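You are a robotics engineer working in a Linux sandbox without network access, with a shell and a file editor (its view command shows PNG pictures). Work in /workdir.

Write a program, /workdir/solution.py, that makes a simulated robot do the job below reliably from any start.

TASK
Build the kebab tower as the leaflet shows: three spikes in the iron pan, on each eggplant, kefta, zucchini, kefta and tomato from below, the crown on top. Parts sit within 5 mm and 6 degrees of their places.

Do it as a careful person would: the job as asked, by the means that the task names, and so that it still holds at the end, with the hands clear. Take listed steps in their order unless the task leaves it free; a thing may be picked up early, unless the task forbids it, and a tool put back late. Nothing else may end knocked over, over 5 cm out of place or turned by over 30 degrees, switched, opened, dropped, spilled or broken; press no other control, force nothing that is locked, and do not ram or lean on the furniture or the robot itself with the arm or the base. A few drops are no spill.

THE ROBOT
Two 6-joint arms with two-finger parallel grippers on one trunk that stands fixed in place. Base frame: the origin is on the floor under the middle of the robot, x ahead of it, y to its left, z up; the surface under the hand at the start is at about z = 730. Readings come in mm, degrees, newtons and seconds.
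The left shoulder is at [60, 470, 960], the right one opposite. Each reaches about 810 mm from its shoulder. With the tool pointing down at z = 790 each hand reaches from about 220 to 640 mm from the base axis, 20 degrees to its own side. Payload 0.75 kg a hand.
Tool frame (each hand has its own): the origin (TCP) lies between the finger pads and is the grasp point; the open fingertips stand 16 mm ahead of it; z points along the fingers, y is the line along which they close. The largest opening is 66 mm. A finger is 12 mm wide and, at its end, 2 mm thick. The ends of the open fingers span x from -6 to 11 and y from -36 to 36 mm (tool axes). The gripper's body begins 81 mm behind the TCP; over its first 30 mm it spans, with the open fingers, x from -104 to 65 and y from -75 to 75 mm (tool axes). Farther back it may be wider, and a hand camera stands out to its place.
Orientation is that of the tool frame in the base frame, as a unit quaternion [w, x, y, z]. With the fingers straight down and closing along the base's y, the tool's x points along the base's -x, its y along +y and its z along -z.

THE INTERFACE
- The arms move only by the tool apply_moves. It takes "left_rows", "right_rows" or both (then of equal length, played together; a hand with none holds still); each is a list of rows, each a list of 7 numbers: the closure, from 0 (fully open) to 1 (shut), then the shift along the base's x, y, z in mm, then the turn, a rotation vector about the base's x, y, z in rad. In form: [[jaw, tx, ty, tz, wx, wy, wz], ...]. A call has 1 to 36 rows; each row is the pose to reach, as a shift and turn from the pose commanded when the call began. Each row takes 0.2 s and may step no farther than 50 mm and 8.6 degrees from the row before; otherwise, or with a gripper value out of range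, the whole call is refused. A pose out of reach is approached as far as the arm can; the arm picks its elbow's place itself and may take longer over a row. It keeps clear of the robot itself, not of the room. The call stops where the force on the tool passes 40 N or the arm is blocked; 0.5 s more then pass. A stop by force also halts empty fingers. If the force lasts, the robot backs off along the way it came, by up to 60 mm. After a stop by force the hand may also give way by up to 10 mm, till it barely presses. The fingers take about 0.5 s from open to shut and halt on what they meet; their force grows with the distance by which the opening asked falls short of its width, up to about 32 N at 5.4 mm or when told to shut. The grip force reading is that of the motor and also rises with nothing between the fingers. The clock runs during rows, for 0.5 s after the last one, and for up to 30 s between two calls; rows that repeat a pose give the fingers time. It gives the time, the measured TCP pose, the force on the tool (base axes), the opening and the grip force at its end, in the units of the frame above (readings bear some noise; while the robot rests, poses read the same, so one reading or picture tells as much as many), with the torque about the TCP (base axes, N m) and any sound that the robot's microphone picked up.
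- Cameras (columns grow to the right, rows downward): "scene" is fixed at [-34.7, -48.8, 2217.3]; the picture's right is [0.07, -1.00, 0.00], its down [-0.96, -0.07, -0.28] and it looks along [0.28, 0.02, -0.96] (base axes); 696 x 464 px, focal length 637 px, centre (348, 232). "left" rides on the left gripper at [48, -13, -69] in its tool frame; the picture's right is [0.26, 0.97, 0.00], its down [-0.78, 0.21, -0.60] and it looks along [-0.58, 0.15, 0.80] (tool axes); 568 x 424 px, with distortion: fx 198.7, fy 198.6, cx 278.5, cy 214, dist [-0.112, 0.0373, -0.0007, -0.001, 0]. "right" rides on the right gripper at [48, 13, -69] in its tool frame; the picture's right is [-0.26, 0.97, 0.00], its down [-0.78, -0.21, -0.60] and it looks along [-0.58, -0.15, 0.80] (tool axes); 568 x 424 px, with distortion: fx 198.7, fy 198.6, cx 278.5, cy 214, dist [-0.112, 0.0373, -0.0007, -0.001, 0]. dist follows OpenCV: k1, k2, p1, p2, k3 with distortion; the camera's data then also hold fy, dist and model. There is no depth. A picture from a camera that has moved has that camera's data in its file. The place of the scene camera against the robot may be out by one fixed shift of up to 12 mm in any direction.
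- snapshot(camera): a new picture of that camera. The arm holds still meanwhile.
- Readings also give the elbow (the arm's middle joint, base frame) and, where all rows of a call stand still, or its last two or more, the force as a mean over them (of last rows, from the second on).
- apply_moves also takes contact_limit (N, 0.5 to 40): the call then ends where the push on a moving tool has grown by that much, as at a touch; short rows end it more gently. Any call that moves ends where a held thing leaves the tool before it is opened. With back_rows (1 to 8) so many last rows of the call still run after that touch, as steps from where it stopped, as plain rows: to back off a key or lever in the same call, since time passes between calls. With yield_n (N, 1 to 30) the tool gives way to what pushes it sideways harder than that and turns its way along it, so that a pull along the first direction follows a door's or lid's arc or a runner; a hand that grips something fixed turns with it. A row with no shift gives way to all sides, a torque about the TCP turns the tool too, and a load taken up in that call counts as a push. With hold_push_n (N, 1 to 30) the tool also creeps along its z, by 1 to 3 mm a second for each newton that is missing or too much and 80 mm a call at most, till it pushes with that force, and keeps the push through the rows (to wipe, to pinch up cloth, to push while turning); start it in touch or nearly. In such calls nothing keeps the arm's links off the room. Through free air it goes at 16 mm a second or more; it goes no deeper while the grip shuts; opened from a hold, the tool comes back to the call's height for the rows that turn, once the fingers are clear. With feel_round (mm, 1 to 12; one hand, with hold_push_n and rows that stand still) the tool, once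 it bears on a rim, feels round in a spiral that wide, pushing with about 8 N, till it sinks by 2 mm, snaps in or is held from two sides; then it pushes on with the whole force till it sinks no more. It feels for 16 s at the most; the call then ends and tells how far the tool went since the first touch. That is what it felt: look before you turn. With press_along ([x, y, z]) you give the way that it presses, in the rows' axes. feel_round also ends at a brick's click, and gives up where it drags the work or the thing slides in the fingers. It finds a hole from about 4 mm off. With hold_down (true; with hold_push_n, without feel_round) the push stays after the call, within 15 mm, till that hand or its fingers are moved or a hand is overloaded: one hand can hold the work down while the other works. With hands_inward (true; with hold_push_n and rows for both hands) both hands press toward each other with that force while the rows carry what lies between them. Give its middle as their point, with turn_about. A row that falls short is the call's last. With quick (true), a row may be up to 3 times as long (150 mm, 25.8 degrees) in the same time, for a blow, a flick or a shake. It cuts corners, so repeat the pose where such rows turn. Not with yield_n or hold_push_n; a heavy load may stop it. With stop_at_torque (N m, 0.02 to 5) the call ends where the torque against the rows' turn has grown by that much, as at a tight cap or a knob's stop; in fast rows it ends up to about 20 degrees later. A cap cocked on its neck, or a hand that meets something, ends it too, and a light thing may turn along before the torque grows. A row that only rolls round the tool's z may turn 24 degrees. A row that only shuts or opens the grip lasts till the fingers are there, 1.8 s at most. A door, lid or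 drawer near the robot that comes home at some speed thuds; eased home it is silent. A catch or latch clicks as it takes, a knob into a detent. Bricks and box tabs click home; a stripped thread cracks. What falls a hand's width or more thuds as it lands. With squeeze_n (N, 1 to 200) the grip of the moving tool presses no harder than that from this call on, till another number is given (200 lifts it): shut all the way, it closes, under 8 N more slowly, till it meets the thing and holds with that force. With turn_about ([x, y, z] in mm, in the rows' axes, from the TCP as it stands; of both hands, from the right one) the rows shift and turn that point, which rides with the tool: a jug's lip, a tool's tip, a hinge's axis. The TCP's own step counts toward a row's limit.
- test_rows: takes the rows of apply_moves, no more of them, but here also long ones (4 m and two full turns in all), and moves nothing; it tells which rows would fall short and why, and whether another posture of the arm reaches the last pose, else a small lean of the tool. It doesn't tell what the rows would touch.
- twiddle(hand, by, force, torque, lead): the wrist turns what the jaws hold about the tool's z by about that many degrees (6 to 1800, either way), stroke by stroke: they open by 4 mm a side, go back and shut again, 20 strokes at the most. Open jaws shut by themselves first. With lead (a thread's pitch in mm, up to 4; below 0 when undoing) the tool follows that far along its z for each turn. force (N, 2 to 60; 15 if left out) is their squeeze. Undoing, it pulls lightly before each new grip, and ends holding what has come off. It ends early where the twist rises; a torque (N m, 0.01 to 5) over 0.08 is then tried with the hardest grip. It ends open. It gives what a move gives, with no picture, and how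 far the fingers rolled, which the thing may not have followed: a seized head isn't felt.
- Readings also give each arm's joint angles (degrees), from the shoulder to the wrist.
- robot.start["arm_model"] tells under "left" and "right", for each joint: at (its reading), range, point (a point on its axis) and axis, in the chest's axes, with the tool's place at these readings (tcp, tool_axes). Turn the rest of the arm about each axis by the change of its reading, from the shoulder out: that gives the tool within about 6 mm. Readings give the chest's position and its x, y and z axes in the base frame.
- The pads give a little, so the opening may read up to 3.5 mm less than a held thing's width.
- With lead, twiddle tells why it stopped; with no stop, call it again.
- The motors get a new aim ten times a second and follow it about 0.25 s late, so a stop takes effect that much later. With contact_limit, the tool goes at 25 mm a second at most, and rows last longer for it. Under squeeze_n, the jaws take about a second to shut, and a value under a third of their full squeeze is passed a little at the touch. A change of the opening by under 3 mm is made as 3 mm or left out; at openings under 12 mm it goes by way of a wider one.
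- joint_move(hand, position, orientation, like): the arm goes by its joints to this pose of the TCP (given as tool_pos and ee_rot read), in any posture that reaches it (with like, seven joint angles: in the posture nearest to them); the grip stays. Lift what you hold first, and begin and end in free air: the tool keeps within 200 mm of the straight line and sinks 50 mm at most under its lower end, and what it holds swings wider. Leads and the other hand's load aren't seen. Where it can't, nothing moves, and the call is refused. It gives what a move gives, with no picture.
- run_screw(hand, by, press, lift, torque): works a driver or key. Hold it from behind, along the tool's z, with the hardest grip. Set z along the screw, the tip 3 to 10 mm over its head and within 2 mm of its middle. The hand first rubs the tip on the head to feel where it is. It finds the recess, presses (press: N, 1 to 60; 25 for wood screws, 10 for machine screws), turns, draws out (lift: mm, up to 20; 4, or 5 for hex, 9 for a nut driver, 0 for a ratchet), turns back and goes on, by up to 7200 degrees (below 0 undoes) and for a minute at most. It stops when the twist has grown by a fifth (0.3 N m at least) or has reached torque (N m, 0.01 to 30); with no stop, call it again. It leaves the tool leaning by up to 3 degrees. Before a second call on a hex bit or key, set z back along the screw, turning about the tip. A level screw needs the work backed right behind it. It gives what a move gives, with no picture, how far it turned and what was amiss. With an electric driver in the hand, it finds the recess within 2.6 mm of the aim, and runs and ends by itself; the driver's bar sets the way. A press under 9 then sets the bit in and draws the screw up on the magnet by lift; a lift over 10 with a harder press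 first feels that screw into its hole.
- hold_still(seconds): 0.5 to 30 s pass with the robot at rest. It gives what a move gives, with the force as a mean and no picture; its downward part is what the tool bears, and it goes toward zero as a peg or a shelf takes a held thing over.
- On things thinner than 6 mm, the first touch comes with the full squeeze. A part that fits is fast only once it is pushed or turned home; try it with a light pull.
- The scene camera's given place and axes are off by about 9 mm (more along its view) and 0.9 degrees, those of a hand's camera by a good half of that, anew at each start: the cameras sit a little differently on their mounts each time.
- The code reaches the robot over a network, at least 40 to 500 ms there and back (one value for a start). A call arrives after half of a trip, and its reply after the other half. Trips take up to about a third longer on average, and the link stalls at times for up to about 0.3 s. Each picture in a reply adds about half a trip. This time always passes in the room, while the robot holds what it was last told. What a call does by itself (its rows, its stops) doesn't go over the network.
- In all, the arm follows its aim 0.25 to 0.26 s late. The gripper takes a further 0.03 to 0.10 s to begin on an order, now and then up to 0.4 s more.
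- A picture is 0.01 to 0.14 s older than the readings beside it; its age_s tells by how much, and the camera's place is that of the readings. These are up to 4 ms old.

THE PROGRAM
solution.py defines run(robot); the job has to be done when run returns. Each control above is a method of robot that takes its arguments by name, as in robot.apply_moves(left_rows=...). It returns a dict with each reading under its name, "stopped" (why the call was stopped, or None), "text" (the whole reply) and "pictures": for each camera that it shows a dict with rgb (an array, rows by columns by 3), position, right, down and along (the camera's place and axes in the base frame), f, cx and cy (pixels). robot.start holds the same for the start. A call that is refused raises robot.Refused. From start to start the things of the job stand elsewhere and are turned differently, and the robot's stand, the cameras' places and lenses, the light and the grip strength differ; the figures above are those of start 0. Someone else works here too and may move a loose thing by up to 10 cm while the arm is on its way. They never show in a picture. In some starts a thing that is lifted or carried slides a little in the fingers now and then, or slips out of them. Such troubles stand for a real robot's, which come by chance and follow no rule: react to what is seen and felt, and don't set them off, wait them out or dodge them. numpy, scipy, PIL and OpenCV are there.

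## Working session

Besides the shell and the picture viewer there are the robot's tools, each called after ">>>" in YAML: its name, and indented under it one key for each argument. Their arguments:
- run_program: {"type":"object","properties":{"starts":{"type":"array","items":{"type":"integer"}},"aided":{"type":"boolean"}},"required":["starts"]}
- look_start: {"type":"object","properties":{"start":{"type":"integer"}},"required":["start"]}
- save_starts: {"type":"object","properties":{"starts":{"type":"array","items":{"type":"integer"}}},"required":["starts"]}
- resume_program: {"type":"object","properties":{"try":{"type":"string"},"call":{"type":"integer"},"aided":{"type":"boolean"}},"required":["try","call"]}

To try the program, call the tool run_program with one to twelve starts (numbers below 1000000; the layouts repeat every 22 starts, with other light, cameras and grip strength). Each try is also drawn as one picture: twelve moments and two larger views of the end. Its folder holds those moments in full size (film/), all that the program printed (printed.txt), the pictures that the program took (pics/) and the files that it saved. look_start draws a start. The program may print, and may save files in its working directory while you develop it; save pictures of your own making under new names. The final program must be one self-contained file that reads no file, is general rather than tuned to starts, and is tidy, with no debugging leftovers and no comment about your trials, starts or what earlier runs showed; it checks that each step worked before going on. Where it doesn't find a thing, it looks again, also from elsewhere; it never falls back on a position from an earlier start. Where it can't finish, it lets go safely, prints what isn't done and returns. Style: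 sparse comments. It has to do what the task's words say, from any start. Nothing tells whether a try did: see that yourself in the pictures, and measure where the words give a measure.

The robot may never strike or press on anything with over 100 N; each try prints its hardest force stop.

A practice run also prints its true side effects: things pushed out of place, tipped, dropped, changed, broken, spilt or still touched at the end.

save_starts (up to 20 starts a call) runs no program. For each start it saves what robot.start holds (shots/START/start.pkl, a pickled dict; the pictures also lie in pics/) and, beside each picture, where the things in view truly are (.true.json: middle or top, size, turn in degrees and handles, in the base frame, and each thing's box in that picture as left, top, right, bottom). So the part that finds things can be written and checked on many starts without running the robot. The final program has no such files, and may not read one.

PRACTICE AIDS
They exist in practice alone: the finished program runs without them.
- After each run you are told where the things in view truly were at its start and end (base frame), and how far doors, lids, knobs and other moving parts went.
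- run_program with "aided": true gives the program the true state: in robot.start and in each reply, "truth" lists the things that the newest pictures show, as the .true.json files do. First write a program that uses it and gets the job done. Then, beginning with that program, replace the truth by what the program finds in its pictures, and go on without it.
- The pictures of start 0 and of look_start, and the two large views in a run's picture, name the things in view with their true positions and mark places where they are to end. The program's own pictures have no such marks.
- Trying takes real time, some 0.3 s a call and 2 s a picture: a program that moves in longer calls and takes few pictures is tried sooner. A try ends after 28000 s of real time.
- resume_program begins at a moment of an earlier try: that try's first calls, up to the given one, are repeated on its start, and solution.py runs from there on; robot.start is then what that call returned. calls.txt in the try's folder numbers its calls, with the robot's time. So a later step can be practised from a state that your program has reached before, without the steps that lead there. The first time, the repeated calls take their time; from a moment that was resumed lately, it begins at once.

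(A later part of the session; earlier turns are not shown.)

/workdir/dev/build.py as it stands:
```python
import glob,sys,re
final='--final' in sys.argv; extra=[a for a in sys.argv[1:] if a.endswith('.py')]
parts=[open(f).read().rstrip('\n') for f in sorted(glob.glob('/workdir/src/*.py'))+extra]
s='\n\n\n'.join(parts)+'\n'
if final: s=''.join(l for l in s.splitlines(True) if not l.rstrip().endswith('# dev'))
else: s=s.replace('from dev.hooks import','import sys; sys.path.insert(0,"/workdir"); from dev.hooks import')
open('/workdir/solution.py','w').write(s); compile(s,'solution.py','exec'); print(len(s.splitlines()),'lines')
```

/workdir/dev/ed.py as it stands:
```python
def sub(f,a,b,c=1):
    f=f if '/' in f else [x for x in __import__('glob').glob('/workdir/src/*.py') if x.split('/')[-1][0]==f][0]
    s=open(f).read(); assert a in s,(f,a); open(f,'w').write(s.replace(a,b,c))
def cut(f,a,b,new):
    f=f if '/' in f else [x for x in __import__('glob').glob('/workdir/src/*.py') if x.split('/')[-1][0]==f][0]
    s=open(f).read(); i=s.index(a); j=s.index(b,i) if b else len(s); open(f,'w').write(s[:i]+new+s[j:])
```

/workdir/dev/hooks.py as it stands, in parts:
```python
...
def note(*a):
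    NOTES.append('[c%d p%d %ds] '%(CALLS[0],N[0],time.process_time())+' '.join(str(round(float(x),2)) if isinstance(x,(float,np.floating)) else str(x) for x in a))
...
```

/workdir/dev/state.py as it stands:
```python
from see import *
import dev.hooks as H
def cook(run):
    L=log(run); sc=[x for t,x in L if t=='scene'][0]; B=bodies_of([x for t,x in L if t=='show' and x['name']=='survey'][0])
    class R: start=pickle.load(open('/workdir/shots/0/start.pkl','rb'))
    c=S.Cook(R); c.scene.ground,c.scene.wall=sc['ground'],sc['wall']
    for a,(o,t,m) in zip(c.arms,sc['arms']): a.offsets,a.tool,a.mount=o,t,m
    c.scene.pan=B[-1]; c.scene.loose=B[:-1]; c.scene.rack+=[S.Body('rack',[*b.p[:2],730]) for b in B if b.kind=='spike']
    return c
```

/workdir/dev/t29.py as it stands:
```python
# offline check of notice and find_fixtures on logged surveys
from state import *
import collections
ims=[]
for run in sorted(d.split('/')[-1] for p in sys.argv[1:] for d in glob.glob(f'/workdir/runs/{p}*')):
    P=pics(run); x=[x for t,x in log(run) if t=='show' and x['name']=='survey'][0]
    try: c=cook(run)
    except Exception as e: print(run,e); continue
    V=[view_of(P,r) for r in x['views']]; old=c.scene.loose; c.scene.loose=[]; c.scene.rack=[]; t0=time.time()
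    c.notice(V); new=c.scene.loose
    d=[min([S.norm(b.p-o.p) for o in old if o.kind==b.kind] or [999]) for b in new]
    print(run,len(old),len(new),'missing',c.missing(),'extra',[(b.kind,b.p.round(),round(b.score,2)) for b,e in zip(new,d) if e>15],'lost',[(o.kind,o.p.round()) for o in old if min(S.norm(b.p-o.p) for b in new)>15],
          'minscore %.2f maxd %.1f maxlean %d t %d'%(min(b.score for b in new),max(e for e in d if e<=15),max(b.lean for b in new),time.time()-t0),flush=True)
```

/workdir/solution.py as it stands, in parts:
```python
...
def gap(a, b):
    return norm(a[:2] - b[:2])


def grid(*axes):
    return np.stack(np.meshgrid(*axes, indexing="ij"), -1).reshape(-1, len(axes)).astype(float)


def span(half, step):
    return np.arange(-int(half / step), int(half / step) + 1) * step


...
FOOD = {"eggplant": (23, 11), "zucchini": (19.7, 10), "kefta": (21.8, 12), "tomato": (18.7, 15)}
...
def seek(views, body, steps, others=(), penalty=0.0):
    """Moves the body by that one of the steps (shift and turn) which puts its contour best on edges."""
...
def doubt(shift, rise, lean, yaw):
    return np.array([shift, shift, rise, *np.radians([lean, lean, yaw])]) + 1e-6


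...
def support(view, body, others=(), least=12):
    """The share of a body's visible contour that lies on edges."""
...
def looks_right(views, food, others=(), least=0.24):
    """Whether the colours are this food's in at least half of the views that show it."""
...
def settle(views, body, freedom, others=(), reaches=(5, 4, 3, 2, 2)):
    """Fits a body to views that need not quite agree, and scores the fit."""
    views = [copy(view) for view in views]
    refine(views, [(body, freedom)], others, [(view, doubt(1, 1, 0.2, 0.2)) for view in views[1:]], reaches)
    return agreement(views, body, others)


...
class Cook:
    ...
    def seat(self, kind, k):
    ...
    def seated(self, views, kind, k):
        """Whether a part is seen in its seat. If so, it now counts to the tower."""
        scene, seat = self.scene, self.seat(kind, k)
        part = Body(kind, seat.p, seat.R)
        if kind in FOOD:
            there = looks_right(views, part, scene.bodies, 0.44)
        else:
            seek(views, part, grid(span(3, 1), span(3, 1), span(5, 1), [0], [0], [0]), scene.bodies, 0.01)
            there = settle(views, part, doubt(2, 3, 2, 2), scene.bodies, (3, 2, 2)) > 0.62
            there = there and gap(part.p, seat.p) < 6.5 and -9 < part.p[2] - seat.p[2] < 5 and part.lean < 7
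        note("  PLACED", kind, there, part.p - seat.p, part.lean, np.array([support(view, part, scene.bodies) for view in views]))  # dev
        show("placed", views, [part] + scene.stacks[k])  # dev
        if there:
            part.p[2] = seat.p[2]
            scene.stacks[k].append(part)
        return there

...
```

```bash
cd /workdir/dev; python3 - <<'EOF'
from ed import *
cut('h','''        if kind in FOOD:
            there = looks_right(views, part''','''        note("  PLACED"''','''        seek(views, part, grid(span(3, 1), span(3, 1), span(5, 1), [0], [0], [0]), scene.bodies, 0.01)
        score = settle(views, part, doubt(2, 3, 2, 2), scene.bodies, (3, 2, 2))
        there = score > 0.62 and gap(part.p, seat.p) < 6.5 and -9 < part.p[2] - seat.p[2] < 5 and part.lean < 7
        if kind in FOOD:
            part.pose, there = seat.pose, looks_right(views, part, scene.bodies, 0.24 if there and score > 0.8 else 0.44)
''')
sub('h','''part.lean, np.array([support(view, part, scene.bodies) for view in views]))  # dev''','''part.lean, score)  # dev''')
EOF
(timeout 500 python3 t29.py 017_start1 017_start22 > /tmp/m1.txt & timeout 500 python3 t29.py 017_start23 017_start24 017_start25 017_start26 > /tmp/m2.txt; wait); cat /tmp/m1.txt /tmp/m2.txt | cut -c1-200; cd ..; python3 dev/build.py --final; python3 -m pyflakes solution.py 2>&1 | head; grep -n "note(\|trace(\|show(\|dev" solution.py
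```

```text
017_start13 19 19 missing [] extra [] lost [] minscore 0.87 maxd 0.0 maxlean 24 t 7
017_start16 19 19 missing [] extra [] lost [] minscore 0.85 maxd 0.0 maxlean 89 t 7
017_start19 19 19 missing [] extra [] lost [] minscore 0.85 maxd 0.0 maxlean 7 t 7
017_start22 19 19 missing [] extra [] lost [] minscore 0.82 maxd 0.2 maxlean 13 t 6
017_start23 19 19 missing [] extra [('eggplant', array([275., 400., 741.]), np.float64(1.0))] lost [] minscore 0.85 maxd 0.4 maxlean 3 t 7
017_start24 19 19 missing [] extra [] lost [] minscore 0.89 maxd 0.4 maxlean 22 t 8
017_start25 19 19 missing [] extra [] lost [] minscore 0.86 maxd 0.0 maxlean 23 t 6
017_start26 19 19 missing [] extra [] lost [] minscore 0.90 maxd 0.0 maxlean 16 t 6
1624 lines
python3.13: No module named pyflakes
```

>>> run_program:
  starts: [27,28]

```text
start 27: the program ran to its end; ended at 1410 s after 532 calls; force stops 0; side effects: none; picture: runs/020_start27/film.png
truly, at the start (base frame, mm): iron drip pan middle [539.0, -3.0, 745.0], turned -86.0 degrees; steel spike middle [486.0, -172.0, 820.0], turned -88.0 degrees; steel spike middle [488.0, -227.0, 820.0], turned -88.0 degrees; steel spike middle [491.0, -282.0, 820.0], turned -88.0 degrees; eggplant round middle [301.0, 282.0, 741.0], turned -29.0 degrees; eggplant round middle [313.0, 74.0, 741.0], turned 109.0 degrees; eggplant round middle [603.0, 438.0, 741.0], turned -39.0 degrees; kefta patty middle [283.0, -138.0, 747.0], turned -37.0 degrees; kefta patty middle [282.0, -262.0, 750.0], turned -141.0 degrees; kefta patty middle [279.0, -335.0, 750.0], turned -152.0 degrees; zucchini round middle [389.0, 354.0, 748.0], turned 72.0 degrees; zucchini round middle [508.0, 333.0, 748.0], turned -41.0 degrees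; zucchini round middle [269.0, -13.0, 740.0], turned 83.0 degrees; kefta patty middle [337.0, -30.0, 742.0], turned 171.0 degrees; kefta patty middle [384.0, -319.0, 750.0], turned -74.0 degrees; kefta patty middle [646.0, -316.0, 742.0], turned 159.0 degrees
truly, at the end (base frame, mm): iron drip pan middle [539.0, -3.0, 745.0], turned -86.0 degrees; steel spike middle [517.0, -48.0, 826.0], turned -58.0 degrees; eggplant round middle [301.0, 282.0, 741.0], turned -29.0 degrees; eggplant round middle [589.0, 0.0, 781.0], turned 109.0 degrees; eggplant round middle [603.0, 438.0, 741.0], turned -39.0 degrees; kefta patty middle [283.0, -138.0, 747.0], turned -38.0 degrees; kefta patty middle [282.0, -262.0, 750.0], turned -141.0 degrees; kefta patty middle [279.0, -335.0, 750.0], turned -152.0 degrees; zucchini round middle [389.0, 354.0, 748.0], turned 72.0 degrees; zucchini round middle [508.0, 333.0, 748.0], turned -41.0 degrees; zucchini round middle [269.0, -13.0, 740.0], turned 83.0 degrees; kefta patty middle [337.0, -30.0, 742.0], turned 171.0 degrees; kefta patty middle [384.0, -319.0, 750.0], turned -74.0 degrees; kefta patty middle [646.0, -316.0, 742.0], turned 159.0 degrees; small tomato middle [299.0, 375.0, 745.0], turned -163.0 degrees; small tomato middle [589.0, 98.0, 745.0], turned 22.0 degrees
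Trying again, since the eggplant can't reach its place as it is held.
Trying again, since no eggplant is to be seen.
Trying again, since no eggplant is to be seen.
Trying again, since no eggplant is to be seen.
Trying again, since this grip does not suit the tomato as it lies.
Trying again, since no eggplant is to be seen.
Trying again, since no eggplant is to be seen.
Trying again, since no eggplant is to be seen.
Trying again, since no eggplant is to be seen.
Trying again, since no eggplant is to be seen.
Trying again, since the eggplant is not where it was.
Not done: the eggplant is not where it was. Still to be fitted: 1 crown, 2 eggplant, 3 zucchini, 6 kefta, 3 tomato

start 28: the program ran to its end; ended at 1178 s after 493 calls; force stops 0; side effects: none; picture: runs/020_start28/film.png
truly, at the start (base frame, mm): iron drip pan middle [480.0, -90.0, 745.0], turned -90.0 degrees; steel spike middle [538.0, -265.0, 820.0], turned -89.0 degrees; steel spike middle [539.0, -320.0, 820.0], turned -89.0 degrees; steel spike middle [540.0, -375.0, 820.0], turned -89.0 degrees; eggplant round middle [308.0, 292.0, 746.0], turned 147.0 degrees; eggplant round middle [484.0, 81.0, 749.0], turned -72.0 degrees; eggplant round middle [304.0, 56.0, 749.0], turned -1.0 degrees; kefta patty middle [369.0, -419.0, 750.0], turned 71.0 degrees; kefta patty middle [543.0, -560.0, 742.0], turned -70.0 degrees; kefta patty middle [287.0, -465.0, 745.0], turned -169.0 degrees; zucchini round middle [416.0, 226.0, 748.0], turned -178.0 degrees; zucchini round middle [643.0, 328.0, 740.0], turned -38.0 degrees; zucchini round middle [628.0, -84.0, 740.0], turned 23.0 degrees; kefta patty middle [612.0, -267.0, 742.0], turned 0.0 degrees; kefta patty middle [305.0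, -183.0, 742.0], turned -40.0 degrees; kefta patty middle [530.0, -469.0, 742.0], turned 156.0 degrees
truly, at the end (base frame, mm): iron drip pan middle [480.0, -90.0, 745.0], turned -90.0 degrees; steel spike middle [455.0, -47.0, 826.0], turned -61.0 degrees; eggplant round middle [455.0, -47.0, 781.0], turned 2.0 degrees; eggplant round middle [530.0, -90.0, 781.0], turned -17.0 degrees; eggplant round middle [456.0, -133.0, 781.0], turned -19.0 degrees; kefta patty middle [530.0, -90.0, 848.0], turned 19.0 degrees; kefta patty middle [529.0, -90.0, 804.0], turned 32.0 degrees; kefta patty middle [454.0, -133.0, 848.0], turned 137.0 degrees; zucchini round middle [454.0, -133.0, 826.0], turned -117.0 degrees; zucchini round middle [456.0, -47.0, 826.0], turned -102.0 degrees; zucchini round middle [530.0, -89.0, 826.0], turned 52.0 degrees; kefta patty middle [454.0, -47.0, 804.0], turned -9.0 degrees; kefta patty middle [454.0, -47.0, 848.0], turned 43.0 degrees; kefta patty middle [455.0, -134.0, 804.0], turned 144.0 degrees; small tomato middle [454.0, -47.0, 875.0], turned -117.0 degrees; small tomato middle [455.0, -133.0, 875.0], turned -113.0 degrees
The tower is built.
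```

```bash
cd /workdir && ls runs/020_start27 && cat runs/020_start27/printed.txt | tail -40 && ls runs/020_start27/pics | head -80 && wc -l src/*.py
```

```text
calls.txt
film
film.png
pics
printed.txt
solution.py
Trying again, since the eggplant can't reach its place as it is held.
Trying again, since no eggplant is to be seen.
Trying again, since no eggplant is to be seen.
Trying again, since no eggplant is to be seen.
Trying again, since this grip does not suit the tomato as it lies.
Trying again, since no eggplant is to be seen.
Trying again, since no eggplant is to be seen.
Trying again, since no eggplant is to be seen.
Trying again, since no eggplant is to be seen.
Trying again, since no eggplant is to be seen.
Trying again, since the eggplant is not where it was.
Not done: the eggplant is not where it was. Still to be fitted: 1 crown, 2 eggplant, 3 zucchini, 6 kefta, 3 tomato
000_left.json
000_left.png
000_right.json
000_right.png
000_scene.json
000_scene.png
007_left.json
007_left.png
009_left.json
009_left.png
012_left.json
012_left.png
014_left.json
014_left.png
017_left.json
017_left.png
020_left.json
020_left.png
022_left.json
022_left.png
026_right.json
026_right.png
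028_right.json
028_right.png
031_right.json
031_right.png
033_right.json
033_right.png
036_right.json
036_right.png
039_right.json
039_right.png
041_right.json
041_right.png
048_left.json
048_left.png
051_left.json
051_left.png
054_left.json
054_left.png
056_left.json
056_left.png
059_left.json
059_left.png
061_left.json
061_left.png
064_left.json
064_left.png
067_right.json
067_right.png
070_right.json
070_right.png
072_right.json
072_right.png
074_right.json
074_right.png
077_right.json
077_right.png
079_right.json
079_right.png
082_right.json
082_right.png
088_left.json
088_left.png
090_left.json
090_left.png
093_left.json
093_left.png
095_left.json
095_left.png
097_left.json
097_left.png
100_left.json
100_left.png
102_left.json
102_left.png
106_right.json
106_right.png
108_right.json
108_right.png
   63 src/a_head.py
  139 src/b_shapes.py
  177 src/c_view.py
  296 src/d_find.py
  182 src/e_arm.py
   65 src/f_calib.py
  198 src/g_plan.py
  529 src/h_job.py
 1649 total
```

```bash
cd /workdir && cat src/a_head.py src/b_shapes.py src/c_view.py src/d_find.py
```

```text
"""Builds the kebab tower with two tilted hands: one works while the other watches from the side."""
from collections import Counter
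from contextlib import suppress
from copy import copy

import cv2
import numpy as np
from scipy import ndimage
from scipy.optimize import least_squares, linear_sum_assignment
from scipy.spatial import ConvexHull
from scipy.spatial.transform import Rotation

TABLE, BOARD = 730.0, 8.0
UP = np.array([0.0, 0.0, 1.0])
norm, inv = np.linalg.norm, np.linalg.inv
from dev.hooks import note, trace, finish, count, show  # dev


def rot(vector):
    return Rotation.from_rotvec(vector).as_matrix()


def turn_of(matrix):
    return Rotation.from_matrix(matrix).as_rotvec()


def spin(degrees):
    return rot(UP * np.radians(degrees))


def pose(p, R=np.eye(3)):
    T = np.zeros(np.broadcast_shapes(np.shape(p)[:-1], R.shape[:-2]) + (4, 4))
    T[..., :3, :3], T[..., :3, 3], T[..., 3, 3] = R, p, 1
    return T


def unit(v):
    return v / np.maximum(norm(v, axis=-1, keepdims=True), 1e-9)


def leaning(axis):
    """The smallest turn that takes the upright to this axis."""
    return rot(unit(np.cross(UP, axis)) * np.arccos(np.clip(axis[2], -1, 1)))


def bearing(v):
    return np.degrees(np.arctan2(v[1], v[0]))


def wrap(angle, period=360):
    return (angle + period / 2) % period - period / 2


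def gap(a, b):
    return norm(a[:2] - b[:2])


def grid(*axes):
    return np.stack(np.meshgrid(*axes, indexing="ij"), -1).reshape(-1, len(axes)).astype(float)


def span(half, step):
    return np.arange(-int(half / step), int(half / step) + 1) * step
# ---------------------------------------------------------------- shapes

class Solid:
    """A convex piece. A flat one (facing given) shows from that side only and hides nothing."""

    def __init__(self, points, facing=None, hides=True, weight=1.0):
        self.points, self.facing, self.weight = np.asarray(points, float), facing, weight
        self.middle, self.planes = self.points.mean(0), None
        self.reach = norm(self.points - self.middle, axis=1).max()
        if hides and facing is None:
            self.planes = np.unique(ConvexHull(self.points).equations.round(4), axis=0)


def turned(profile, at=(0, 0), **options):
    sides = 6 * int(2 + np.sqrt(max(r for r, _ in profile)))
    a = np.linspace(0, 2 * np.pi, sides, endpoint=False)
    rings = [np.c_[at[0] + r * np.cos(a), at[1] + r * np.sin(a), np.full(sides, z)] for r, z in profile]
    return Solid(np.vstack(rings), **options)


def disc(r, z, at=(0, 0), side=1, weight=1.0):
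    return turned([(r, z)], at, facing=UP * side, weight=weight)


def rounded(radius, half, across, down):
    a = np.radians(np.linspace(0, 90, 6))
    upper = list(zip(radius - across + across * np.cos(a), half - down + down * np.sin(a)))
    return upper + [(r, -z) for r, z in upper]


def food_shape(profile, cut=0.0, dimple=0.0):
    half = max(z for _, z in profile)
    holes = [disc(4.05, side * (half - dimple), side=side, weight=2) for side in (1, -1)]
    return [turned(profile), *holes, *(disc(cut, side * half, side=side) for side in (1, -1) if cut)]


def crown_shape():
    solids = [turned([(12, 16), (13.7, 32), (11.5, 37)])]
    for corner in CORNERS:
        along = unit(corner)
        solids += [turned([(10.3, 0), (10.3, CUP)], corner, weight=0.3), disc(10.3, CUP, corner)]
        solids += [Solid(np.outer([16, 42], along) + side * np.cross(UP, along) + CUP * UP, hides=False, weight=0.5) for side in (8.4, -8.4)]
        solids.append(Solid(grid([10, 47], [-8.4, 8.4], [CUP - 4, CUP + 1]) @ spin(bearing(corner)).T, weight=0))
    return solids


FOOD = {"eggplant": (23, 11), "zucchini": (19.7, 10), "kefta": (21.8, 12), "tomato": (18.7, 15)}
LAYERS = ["eggplant", "kefta", "zucchini", "kefta", "tomato"]
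NEEDED = {"spike": 3, "crown": 1, **{kind: 3 * LAYERS.count(kind) for kind in FOOD}}
GRIP_WIDTH = {"spike": 5.3, "crown": 27.0, **{kind: 2 * radius for kind, (radius, _) in FOOD.items()}}
GRIP_HEIGHT, SLIDE, PAD = {"spike": 85.0, "crown": 28.0}, {"spike": 50}, np.array([3.0, 0, 8])
SOCKET, SOCKET_FLOOR, SPIKE, STUB, COLLAR, CUP, KNOB = 30.0, 10.0, 172.0, 22.0, 29.5, 15.0, 32.0
CORNERS = np.array([spin(a) @ [50, 0, 0] for a in (0, 120, 240)])

SHAPES = {
    "eggplant": food_shape([(22.5, -11), (22.5, 11)], cut=22.4),
    "zucchini": food_shape([(19.45, -9.9), (19.45, 9.9)], cut=19.3),
    "kefta": food_shape(rounded(21.7, 12, 7.9, 7.1), dimple=0.7),
    "tomato": food_shape(rounded(18.5, 15, 11.8, 9.4), dimple=1.3),
    "spike": [turned([(2.65, COLLAR), (2.65, 158), (1.1, SPIKE)]), turned([(11, STUB), (11, COLLAR)], weight=0.3),
              disc(11, COLLAR), turned([(2.65, 0), (2.65, STUB)])],
    "pan": [turned([(88.6, 0), (95.4, 21.3)], hides=False), disc(91.5, 21.3, weight=0.5), *(disc(11.6, SOCKET, c) for c in CORNERS),
            *(disc(3.05, SOCKET - 1.3, c, weight=3) for c in CORNERS)],
    "crown": crown_shape(),
    "rack": [turned([(28, 0), (28, 25)], weight=0)],
}
# Outer radius, bottom, top and bore of the cylinders that a hand has to keep clear of.
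BULK = {kind: [(radius, -half, half, 0)] for kind, (radius, half) in FOOD.items()}
BULK.update(spike=[(3, 0, SPIKE, 0), (11, STUB, COLLAR, 0)], pan=[(96, 0, 22, 86)], socket=[(12, 0, SOCKET, 0)],
            crown=[(61, 0, CUP, 0), (14, 0, 37, 0)], skewer=[(23, 0, 130, 0), (3, 0, SOCKET_FLOOR + SPIKE, 0)],
            rack=[(32, 0, 26, 0)], column=[(100, -400, 40, 0)])


def mirrored(opening, *pieces, **options):
    return [Solid((np.array(piece, float) + [0, opening / 2, 0]) * [1, side, 1], **options) for piece in pieces for side in (1, -1)]


def finger_edges(opening):
    heel, toe, notch = (10, -0.3, 16), (0.7, -0.4, 16), (3.35, 1.8, -1.05)
    return mirrored(opening, (heel, toe), (heel, toe), (toe, (-16.6, 4.3, -30.3)), ((10, 1.5, 16), (16.85, 17.75, -19.9)),
                    (notch, (-9.55, 5.4, -35.2)), (notch, (9.6, 4.1, -30)), hides=False)


def finger_bulk(opening):
    blade = [(x, y, z) for z, xs, ys in ((16, (0.7, 10), (-0.3, 1.5)), (-40, (-20.5, 20.5), (5.5, 27))) for x in xs for y in ys]
    return mirrored(opening, blade, grid([-26, 24], [6, 27], [-40, -56]), grid([-21, 20], [7, 27], [-56, -78]), weight=0)


class Body:
    def __init__(self, kind, p, R=None, solids=None, margin=0.0):
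        self.kind, self.margin = kind, margin
        self.p, self.R = np.array(p, float), np.eye(3) if R is None else R
        self.solids = SHAPES.get(kind, []) if solids is None else solids

    def copy(self, move=np.eye(4)):
        return Body(self.kind, move[:3] @ [*self.p, 1], move[:3, :3] @ self.R, self.solids, self.margin)

    def at(self, local):
        return np.asarray(local, float) @ self.R.T + self.p

    def nudge(self, step):
        self.p, self.R = self.p + step[:3], rot(step[3:]) @ self.R

    @property
    def pose(self):
        return pose(self.p, self.R)

    @pose.setter
    def pose(self, T):
        self.p, self.R = T[:3, 3].copy(), T[:3, :3].copy()

    @property
    def axis(self):
        return self.R[:, 2]

    @property
    def lean(self):
        return np.degrees(np.arccos(min(1.0, abs(self.R[2, 2]))))

    def distance(self, X):
        Y = (X - self.p) @ self.R
        r, least = np.hypot(Y[..., 0], Y[..., 1]), np.inf
        for radius, bottom, top, bore in BULK[self.kind]:
            out, over = np.maximum(r - radius, bore - r if bore else -radius), np.maximum(bottom - Y[..., 2], Y[..., 2] - top)
            least = np.minimum(least, np.where((out > 0) & (over > 0), np.hypot(out, over), np.maximum(out, over)))
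        return least

    def hides(self, eye, points, margin):
        start, rays = (eye - self.p) @ self.R, (points - eye) @ self.R
        hidden = np.zeros(len(points), bool)
        for solid in self.solids:
            if solid.planes is not None:
                near = norm(np.cross(unit(rays), solid.middle - start), axis=1) < solid.reach + margin
                slope = rays[near] @ solid.planes[:, :3].T
                room = margin - solid.planes[:, 3] - solid.planes[:, :3] @ start
                t = room / np.where(np.abs(slope) < 1e-9, 1e-9, slope)
                enter = np.where(slope < 0, t, 0).max(1)
                hidden[near] |= (enter < np.where(slope >= 0, t, 1).min(1)) & (enter < 1)
        return hidden
# ---------------------------------------------------------------- pictures and model fitting

def sample(image, uv):
    flat = uv.reshape(-1, 2).astype(np.float32)
    padded = np.zeros((-(-len(flat) // 1024) * 1024, 2), np.float32)
    padded[:len(flat)] = flat
    values = cv2.remap(image, padded.reshape(-1, 1024, 2), None, cv2.INTER_LINEAR, borderMode=cv2.BORDER_REPLICATE)
    return values.reshape(len(padded), -1)[:len(flat)].reshape(uv.shape[:-1] + image.shape[2:])


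class View:
    """A picture with its camera's pose and the things known to stand in the way."""

    def __init__(self, picture):
        self.C = np.array(picture["position"], float)
        self.R = Rotation.from_matrix(np.c_[picture["right"], picture["down"], picture["along"]]).as_matrix()
        self.f = np.array([picture["f"], picture.get("fy", picture["f"])])
        self.c = np.array([picture["cx"], picture["cy"]]) - 0.5
        self.dist = np.array(picture.get("dist", np.zeros(5)), float)
        self.rgb = np.asarray(picture["rgb"])
        self.size = np.array(self.rgb.shape[1::-1])
        self.screens = []
        level = np.log(cv2.GaussianBlur(self.rgb.astype(np.float32), (0, 0), 0.7) + 6)
        r, g, b = cv2.split(level)
        glare = (np.minimum(r, g) > np.log(242)) & (np.maximum(r, g) > np.log(255)) & (b < np.log(238))
        self.tint = cv2.merge([r - g, g - b, (r + g + b) / 3, glare.astype(np.float32)])
        tone = cv2.GaussianBlur((self.rgb.astype(np.float32) + 30) ** 2, (0, 0), 0.8)
        around = cv2.GaussianBlur(tone, (0, 0), 5) * 2
        mix = np.array([[1 / 3, 1 / 3, 1 / 3], [2, -2, 0], [0, 1.5, -1.5]], np.float32)
        self.slopes = [cv2.transform(cv2.Sobel(tone, -1, *d, scale=1 / 8) / around, mix) for d in ((1, 0), (0, 1))]

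    @property
    def pose(self):
        return pose(self.C, self.R)

    @pose.setter
    def pose(self, T):
        self.C, self.R = T[:3, 3].copy(), T[:3, :3].copy()

    def nudge(self, step, pivot):
        turn = rot(step[3:])
        self.C, self.R = pivot + turn @ (self.C - pivot) + step[:3], turn @ self.R

    def lens(self, Y):
        z = np.maximum(Y[..., 2], 1e-3)
        x, y = Y[..., 0] / z, Y[..., 1] / z
        k1, k2, p1, p2, k3 = self.dist
        r = np.minimum(x * x + y * y, 25)
        g = 1 + r * (k1 + r * (k2 + r * k3))
        uv = [x * g + 2 * p1 * x * y + p2 * (r + 2 * x * x), y * g + p1 * (r + 2 * y * y) + 2 * p2 * x * y]
        return np.stack(uv, -1) * self.f + self.c

    def project(self, X):
        return self.lens((X - self.C) @ self.R)

    def sees(self, X, border=4):
        uv = self.project(X)
        return ((X - self.C) @ self.R[:, 2] > 5) & (uv > border).all(-1) & (uv < self.size - 1 - border).all(-1)

    def clear(self, X, others=()):
        free = self.sees(X)
        for body in [*self.screens, *others]:
            free[free] = ~body.hides(self.C, X[free], body.margin)
        return free

    def slope(self, uv, normals):
        return sample(self.slopes[0], uv) * normals[..., :1] + sample(self.slopes[1], uv) * normals[..., 1:]

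    def edginess(self, uv, normals):
        """0..1: how surely an edge with this normal runs through these pixels."""
        gx, gy = sample(self.slopes[0], uv), sample(self.slopes[1], uv)
        across = ((gx * normals[..., :1] + gy * normals[..., 1:]) ** 2).sum(-1)
        along = ((gx * normals[..., 1:] - gy * normals[..., :1]) ** 2).sum(-1)
        strength = np.sqrt(np.maximum(across - 2 * along, 0))
        return strength / (strength + 0.04)


def outline(view, body, others=(), step=2.5):
    """Visible contour points of a body, their outward normals in the picture and their weights."""
    parts = [np.zeros((0, 7))]
    for solid in body.solids:
        X = body.at(solid.points)
        if solid.weight == 0 or solid.facing is not None and (body.R @ solid.facing) @ unit(view.C - X[0]) < 0.12:
            continue
        Y = (X - view.C) @ view.R
        X, Y = X[Y[:, 2] > 5], Y[Y[:, 2] > 5]
        if len(X) < 2:
            continue
        hull = cv2.convexHull((Y[:, :2] / Y[:, 2:]).astype(np.float32), returnPoints=False)[:, 0]
        loop = X[np.r_[hull, hull[0]]]
        arc = np.r_[0, np.cumsum(norm(np.diff(unit(loop - view.C), axis=0), axis=1))] * view.f[0]
        marks = np.linspace(0, arc[-1], max(8, int(arc[-1] / step)), endpoint=False)
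        here, ahead, behind = (np.stack([np.interp((marks + d) % arc[-1], arc, c) for c in loop.T], 1) for d in (0, 1, -1))
        tangent = unit(view.project(ahead) - view.project(behind))
        parts.append(np.c_[here, tangent[:, 1], -tangent[:, 0], np.full(len(here), solid.weight), np.zeros(len(here))])
    table = np.vstack(parts)
    table = table[view.clear(table[:, :3], [o for o in others if o is not body])]
    table = table[~body.hides(view.C, table[:, :3], -0.7)]
    return table[:, :3], table[:, 3:5], table[:, 5]


def seek(views, body, steps, others=(), penalty=0.0):
    """Moves the body by that one of the steps (shift and turn) which puts its contour best on edges."""
    score, total = np.zeros(len(steps)), 1e-6
    turns = rot(steps[:, 3:])
    for view in views:
        X, normals, weights = outline(view, body, others, step=4)
        keep = slice(None, None, 1 + len(X) // 250)
        X, normals, weights = X[keep], normals[keep], weights[keep]
        if len(X):
            moved = (X - body.p) @ turns.transpose(0, 2, 1) + body.p + steps[:, None, :3]
            score += view.edginess(view.project(moved), normals) @ weights
            total += weights.sum()
    best = np.argmax(score / total - (penalty + 1e-6) * norm(steps * [1, 1, 1, 30, 30, 30], axis=1))
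    body.nudge(steps[best])
    return score[best] / total


def edge_offsets(view, X, normals, reach):
    """For each contour point: how far along its normal the nearest good edge lies, and how good it is."""
    offsets = span(reach + 0.5, 0.5)
    line = view.project(X)[:, None] + normals[:, None] * offsets[:, None]
    strength = norm(view.slope(line, normals[:, None]), axis=-1)
    left, middle, right = strength[:, :-2], strength[:, 1:-1], strength[:, 2:]
    peaks = np.where((middle >= left) & (middle > right), np.sqrt(middle), 0) * np.exp(-0.7 * (offsets[1:-1] / reach) ** 2)
    best, rows = peaks.argmax(1), np.arange(len(X))
    a, b, c = left[rows, best], middle[rows, best], right[rows, best]
    fine = np.clip(0.5 * (a - c) / np.minimum(a - 2 * b + c, -1e-9), -0.5, 0.5)
    quality = view.edginess(line[rows, best + 1], normals) * (peaks[rows, best] > 0)
    return offsets[best + 1] + 0.5 * fine, quality


def doubt(shift, rise, lean, yaw):
    return np.array([shift, shift, rise, *np.radians([lean, lean, yaw])]) + 1e-6


< truncated lines 339-406 >
    def peaks(self, score, least, apart):
        top = (score == ndimage.maximum_filter(score, int(apart) | 1)) & (score > least) & (self.seen > 0)
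        return self.X[top][np.argsort(-score[top])]


def wood(view):
    X = grid(np.arange(250, 800, 8), np.arange(-600, 600, 8), [TABLE])
    tints = sample(view.tint, view.project(X[view.sees(X)]))
    woody = (tints[:, 0] > 0.08) & (tints[:, 0] < 0.36) & (tints[:, 1] > 0.22) & (tints[:, 1] < 0.55) & (tints[:, 2] > 3.5)
    return np.median(tints[woody], 0) if woody.sum() > 60 else np.array([0.21, 0.33, 4.6, 0], np.float32)


def likeness(red, yellow, light, glare):
    """For each food, 0..1: how much these tints, taken relative to wood, are those of its flesh or skin."""
    def like(own_red, own_yellow, red_spread, yellow_spread):
        return np.exp(-((red - own_red) / red_spread) ** 2 - ((yellow - own_yellow) / yellow_spread) ** 2)

    return {
        "eggplant": np.max([glare, like(-0.13, -0.08, 0.07, 0.13), (light < -0.4) * like(0.1, -0.52, 0.22, 0.25)], 0),
        "zucchini": np.max([glare, like(-0.23, -0.01, 0.07, 0.14), (red < -0.15) * (yellow > np.maximum(red + 0.25, -0.15))], 0),
        "kefta": np.maximum(like(0.3, -0.12, 0.19, 0.15), like(0.12, -0.27, 0.1, 0.1)) * (light > -1.2),
        "tomato": np.clip((red - 0.4) / 0.2, 0, 1) * (yellow > -0.3),
    }


def looks_right(views, food, others=(), least=0.24):
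    """Whether the colours are this food's in at least half of the views that show it."""
    X = food.at(np.vstack([food.solids[0].points * k for k in (0.35, 0.6, 0.85)]))
    votes = []
    for view in views:
        seen = X[view.clear(X, others)]
        if len(seen) >= 20:
            shares = {kind: mark.mean() for kind, mark in likeness(*(sample(view.tint, view.project(seen)) - wood(view)).T).items()}
            votes.append(shares[food.kind] >= max(least, 0.85 * max(shares.values())))
    return 2 * sum(votes) >= max(len(votes), 1)


def food_marks(view):
    plan, found = Plan(view, 14), []
    for kind, mark in likeness(plan.red, plan.yellow, plan.light, plan.glare).items():
        radius = FOOD[kind][0]
        score = plan.mean(mark, 0, 0.85 * radius) - plan.mean(mark, 1.5 * radius, 2 * radius)
        found += [(kind, X) for X in plan.peaks(score, 0.25, 21)[:12]]
    return found


def fit_food(views, food, reach, others=(), thorough=True):
    """Fits food that lies flat, leans on something or stands on its rim, and scores the fit."""
    radius, half = FOOD[food.kind]
    leans = [UP] + [spin(a) @ [0.28, 0, 0.96] for a in range(0, 360, 60)]
    rims = [spin(a) @ [1, 0, 0] for a in range(0, 180, 30)]
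    sight, fits = views[0].C - food.p, []
    for axes in ([food.axis], leans, rims)[:3 if thorough else 1]:
        for axis in axes:
            rise = (radius - half) * (int(abs(axis[2]) < 0.5) - int(food.lean > 60))
            fresh = Body(food.kind, food.p + sight * rise / max(sight[2], 0.4 * norm(sight)), leaning(axis))
            seek(views, fresh, slides(reach, reach / 7), others)
            fresh.score = settle(views, fresh, doubt(5, 3, 7, 7), others)
            fresh.R = leaning(fresh.axis * np.copysign(1, fresh.axis @ (food.axis if fresh.lean > 60 else UP)))
            fits.append((fresh.score - 0.04 * (fresh.lean > 30) - 0.02 * (len(fits) > 0), fresh))
        if max(score for score, _ in fits) > 0.86:
            break
    return max(fits, key=lambda fit: fit[0])[1]


def find_food(view, near=None, known=(), thorough=True):
    fits = []
    for kind, X in food_marks(view):
        if (near is None or gap(X, near) < 140) and all(gap(X, body.p) > 20 for body in known):
            food = fit_food([view], Body(kind, X), 10, known, False)
            if looks_right([view], food, known):
                fits.append(fit_food([view], food, 10, known) if thorough and 0.25 < food.score < 0.86 else food)
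    found = []
    for food in sorted(fits, key=lambda food: -food.score):
        if food.score > 0.55 and looks_right([view], food, known) and all(gap(food.p, other.p) > 30 for other in found):
            found.append(food)
    return found


def slides(half, step):
    return grid(span(half, step), span(half, step), [0], [0], [0], [0])


def swung(body, pivot, shifts, turns):
    """Steps that shift a body and then turn it about a pivot."""
    lever = body.p - pivot
    return np.c_[(rot(turns) @ (lever + shifts)[..., None])[..., 0] - lever, turns]


def agreement(views, body, others=()):
    """The mean support in the better half of the views that show the body. A spike's collar counts as much as its rod."""
    if body.solids is SHAPES["spike"]:
        return np.mean([agreement(views, Body("spike", body.p, body.R, part), others) for part in (body.solids[:1], body.solids[1:3])])
    scores = sorted(filter(None, (support(view, body, others) for view in views)))
    return np.mean(scores[len(scores) // 2:]) if scores else 0.0


def settle(views, body, freedom, others=(), reaches=(5, 4, 3, 2, 2)):
    """Fits a body to views that need not quite agree, and scores the fit."""
    views = [copy(view) for view in views]
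    refine(views, [(body, freedom)], others, [(view, doubt(1, 1, 0.2, 0.2)) for view in views[1:]], reaches)
    return agreement(views, body, others)


def nearest(views, point, count=4):
    return sorted((v for v in views if v.clear(point[None])[0]), key=lambda v: norm(v.C - point))[:count]


def blobs(views, height, mark, inner, outer, least):
    """Places where the views agree on a round patch with a different surround."""
    total, count = 0, 0.3
    for view in views:
        plan = Plan(view, height)
        close = plan.seen * np.minimum(1, (300 / norm(plan.X - view.C, axis=-1)) ** 4)
        total, count = total + close * (plan.mean(mark(plan), 0, inner) - plan.mean(mark(plan), *outer)), count + close
    plan.seen = count - 0.3
    return plan.peaks(total / count, least, inner * 1.5)


def find_pan(views, least=0.6):
    fits = []
    for X in blobs(views, 20, lambda plan: plan.grey() * (plan.light < -0.15), 85, (104, 124), 0.2)[:3]:
        pan, seeing = Body("pan", X - 20 * UP, solids=SHAPES["pan"][:1]), nearest(views, X)
        seek(seeing, pan, slides(21, 1.5))
        refine(seeing, [(pan, doubt(10, 2, 2, 0))])
        fits.append((agreement(seeing, pan), pan))
    score, pan = max(fits, key=lambda fit: fit[0], default=(0, None))
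    return pan if score > least else None


def turn_pan(views, pan):
    """Turns the pan so that its sockets lie on the dark holes in the views."""
    yaws, score = np.arange(0, 120, 0.5), 0
    holes = about(2, np.radians(yaws))[:, None] @ (CORNERS + (SOCKET - 1.5) * UP)[..., None]
    rim = np.array([spin(a) @ [7, 0, 1.5] for a in range(0, 360, 30)])
    for view in views:
        here = Body("pan", pan.p, solids=SHAPES["pan"][:1])
        refine([view], [(here, doubt(4, 2, 0.5, 0))])
        X = here.p + holes[..., 0]
        dip = np.percentile(sample(view.tint, view.project(X[..., None, :] + rim))[..., 2], 25, axis=-1)
        dip -= sample(view.tint, view.project(X))[..., 2]
        score = score + (np.clip(dip, -0.1, 0.5) * view.clear(X.reshape(-1, 3)).reshape(dip.shape)).sum(1)
    return Body("pan", [*pan.p[:2], TABLE], spin(yaws[np.argmax(ndimage.gaussian_filter1d(score, 2, mode="wrap"))]))


def find_spikes(views):
    """Spikes that stand in the rack."""
    found = []
    for X in blobs(views, COLLAR + 4, Plan.grey, 10, (15, 22), 0.12)[:12]:
        spike, seeing = Body("spike", X - COLLAR * UP), nearest(views, X, 3)
        rack = [Body("rack", [*X[:2], TABLE])]
        seek(seeing, spike, slides(7, 0.7), rack)
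        spike.score = settle(seeing, spike, doubt(5, 1, 1, 0), rack, (3, 2, 2))
        if spike.score > 0.65 and all(gap(spike.p, other.p) > 30 for other in found):
            found.append(spike)
    return sorted(found, key=lambda spike: -spike.score)[:3]


def changes(old, new, X):
    """0..1 for each point of a map: how surely the new view shows something there that the old one does not."""
    before, after = (sample(view.tint, view.project(X)) for view in (old, new))
    excess = np.maximum(after - cv2.dilate(before, None), cv2.erode(before, None) - after)
    return np.minimum(norm(np.maximum(excess, 0) * [10, 10, 3, 0], axis=-1), 1)


def new_lines(earlier, views, count=6):
    """Middles and directions of thin and low things that have turned up since the earlier views from the same places."""
    def strength(ends):
        return ndimage.map_coordinates(volume, np.c_[np.linspace(*ends, len(cells)), cell + np.outer(cells, way[:2])].T, order=1).sum()

    heights, total, weight = np.arange(4, 47, 6), 0, 0.3
    for old, view in zip(earlier, views):
        plan = Plan(view, 0)
        close = plan.seen * np.minimum(1, (350 / norm(plan.X - view.C, axis=-1)) ** 4)
        total, weight = total + close * np.array([changes(old, view, plan.X + h * UP) for h in heights]), weight + close
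    volume, cells, yaws, scores = (total / weight).astype(np.float32), np.arange(-43, 44), range(0, 180, 2), []
    for yaw in yaws:
        along, across = np.abs(grid(2 * cells, 2 * cells, [0]) @ spin(yaw)).T[:2].reshape(2, len(cells), -1)
        rod, flanks = (along < 80) & (across < 2), (along < 80) & (np.abs(across - 14) < 2)
        scores.append(cv2.filter2D(volume.max(0), -1, rod / rod.sum() - 0.7 * flanks / flanks.sum()))
    scores = np.array(scores)
    peaks = np.argwhere(scores == ndimage.maximum_filter(scores, (15, 25, 25), mode=("wrap", "nearest", "nearest")))
    for turn, *cell in sorted(peaks, key=lambda peak: -scores[tuple(peak)])[:count]:
        way = spin(yaws[turn])[:, 0]
        ends = np.interp(max(grid(*[np.arange(0, len(heights) - 0.9, 0.5)] * 2), key=strength), range(len(heights)), heights)
        yield np.r_[MAP[tuple(cell)], TABLE + ends.mean()], unit(SPIKE * way + (ends[1] - ends[0]) * UP)


def find_fallen_spike(earlier, views, others=()):
    fits = [fit_lying_spike(nearest(views, middle, 5), Body("spike", middle - SPIKE / 2 * way, leaning(way)), others)
            for middle, way in new_lines(earlier, views)]
    note("fallen", [(f.at([0, 0, 86]).round(), round(f.score, 2)) for f in sorted(fits, key=lambda f: -f.score)[:4]])  # dev
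    return max((spike for spike in fits if spike.score > 0.48), key=lambda spike: spike.score, default=None)


def fit_lying_spike(views, guess, others=()):
    """Lays the rod on its edges, then looks for the collar near both of its ends."""
    rod, moves, fits = Body("spike", guess.p, guess.R, guess.solids[:1]), grid(span(6, 1), np.radians(span(3, 0.75))), []
    seek(views, rod, swung(rod, rod.at(SPIKE / 2 * UP), moves[:, :1] * np.cross(UP, rod.axis), moves[:, 1:] * UP), others, 0.003)
    settle(views, rod, doubt(1, 1, 1, 1), others, (3, 2, 2))
    for end, R in ((rod.p, rod.R), (rod.at(SPIKE * UP), rod.R * [1, -1, -1])):
        collar = Body("spike", end, R, guess.solids[1:])
        seek(views, collar, np.outer(span(36, 1), [*collar.axis, 0, 0, 0]), others, 0.002)
        spike = Body("spike", collar.p, R)
        spike.score = settle(views, spike, doubt(1, 1, 1, 1), others, (3, 2, 2))
        fits.append(spike)
    return max(fits, key=lambda spike: spike.score)


def find_in_hand(view, load, hand):
    """Where a held part is, which may have slid or swung between the fingers, and how well that fits."""
    axes, pad, thin, fits = hand[:3, :3].T, hand[:3] @ [*PAD, 1], load.kind == "spike", []
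    for drop, reach in [(0, 2), *((drop, 6) for drop in range(0, SLIDE.get(load.kind, 0) + 15, 9)), (0, 12)]:
        fresh = load.copy(pose(-drop * (load.axis if thin else UP)))
        if thin:
            moves = grid(span(reach, reach / 8), span(2, 0.5), span(30 * (reach == 12), 3))
            shifts, turns = moves[:, :1] * load.axis, moves[:, 1:] @ [np.cross(load.axis, axes[1]), axes[1]]
        else:
            moves = grid(span(reach, reach / 4), span(reach, reach / 4), span(2 * reach, reach / 2))
            shifts, turns = moves[:, :2] @ axes[::2], moves[:, 2:] * axes[1]
        seek([view], fresh, swung(fresh, pad, shifts, np.radians(turns)), penalty=0.003 if thin else 0.01)
        freedom = doubt(0.15, 0.15, 0.15, 0.15) if thin else doubt(2, 2, 3, 2 * (load.kind == "crown"))
        fits.append((settle([view], fresh, freedom) - reach / 100 - (fresh.distance(pad + 4 * axes[2]) > 10), fresh))
        if fits[0][0] > (0.85 if thin else 0.72):
            break
    note("  stages", len(fits))  # dev
    return max(fits, key=lambda fit: fit[0])


def find_crown(views):
    fits = []
    for X in blobs(views, KNOB - 4, lambda plan: plan.grey() * (plan.light < -0.4), 12, (22, 34), 0.12)[:6]:
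        seeing = nearest(views, X, 3)
        for yaw in range(0, 120, 10):
            crown = Body("crown", [*X[:2], TABLE], spin(yaw))
            fits.append((seek(seeing, crown, slides(12, 2)), crown, seeing))
    fits = sorted(fits, key=lambda fit: -fit[0])[:3]
    for _, crown, seeing in fits:
        refine(seeing, [(crown, doubt(5, 1.5, 1, 8))])
        crown.score = agreement(seeing, crown)
    return max((crown for _, crown, _ in fits if crown.score > 0.5), key=lambda crown: crown.score, default=None)


def find_fixtures(views, pan):
    """Maps of the ground's height, with the boards and the other kit, and of the distance to the leaflet and the wall."""
    plans = [Plan(view, BOARD) for view in views]
    weights = [plan.seen * np.minimum(1, (300 / norm(plan.X - view.C, axis=-1)) ** 4) for plan, view in zip(plans, views)]

    def patch(mark, where, least):
        share = sum(w * mark(plan) for w, plan in zip(weights, plans)) / (sum(weights) + 0.02)
        joined = cv2.morphologyEx((share > least).astype(np.uint8), cv2.MORPH_CLOSE, np.ones((7, 7), np.uint8))
        patches, count = ndimage.label(ndimage.binary_opening(joined & where, iterations=3))
        largest = (patches == np.bincount(patches.ravel(), minlength=2)[1:].argmax() + 1).astype(np.uint8)
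        return cv2.findNonZero(largest) if count else np.zeros((1, 1, 2), np.int32)

    (x, y), boards = np.moveaxis(MAP, -1, 0), np.zeros(MAP.shape[:2], np.uint8)
    tall = (y < -650).astype(np.uint8)
    behind = (x > max(pan.p[0] + 100, 630)) & (np.abs(y - pan.p[1]) < 330)
    cv2.fillConvexPoly(tall, cv2.convexHull(patch(lambda p: p.yellow < -0.17, behind, 0.8)), 1)
    for mark in (lambda p: (p.red < -0.08) & (np.abs(p.yellow + 0.35) < 0.15) & (p.light > -0.1), lambda p: (p.red < -0.3) & (p.yellow < -0.52)):
        corners = cv2.boxPoints(cv2.minAreaRect(patch(mark, (x < 660) & (tall == 0), 0.5)))
        cv2.fillConvexPoly(boards, corners.round().astype(int), 1)
    kit = y > y[boards > 0].max(initial=pan.p[1] + 340) + 90
    return TABLE + np.where(kit, 30, BOARD * ndimage.maximum_filter(boards, 5)), 2 * ndimage.distance_transform_edt(tall == 0)


def on_map(values, X):
    cell = np.clip(((X[..., :2] - MAP[0, 0]) / 2).round().astype(int), 0, np.array(MAP.shape[:2]) - 1)
    return values[cell[..., 0], cell[..., 1]]
```

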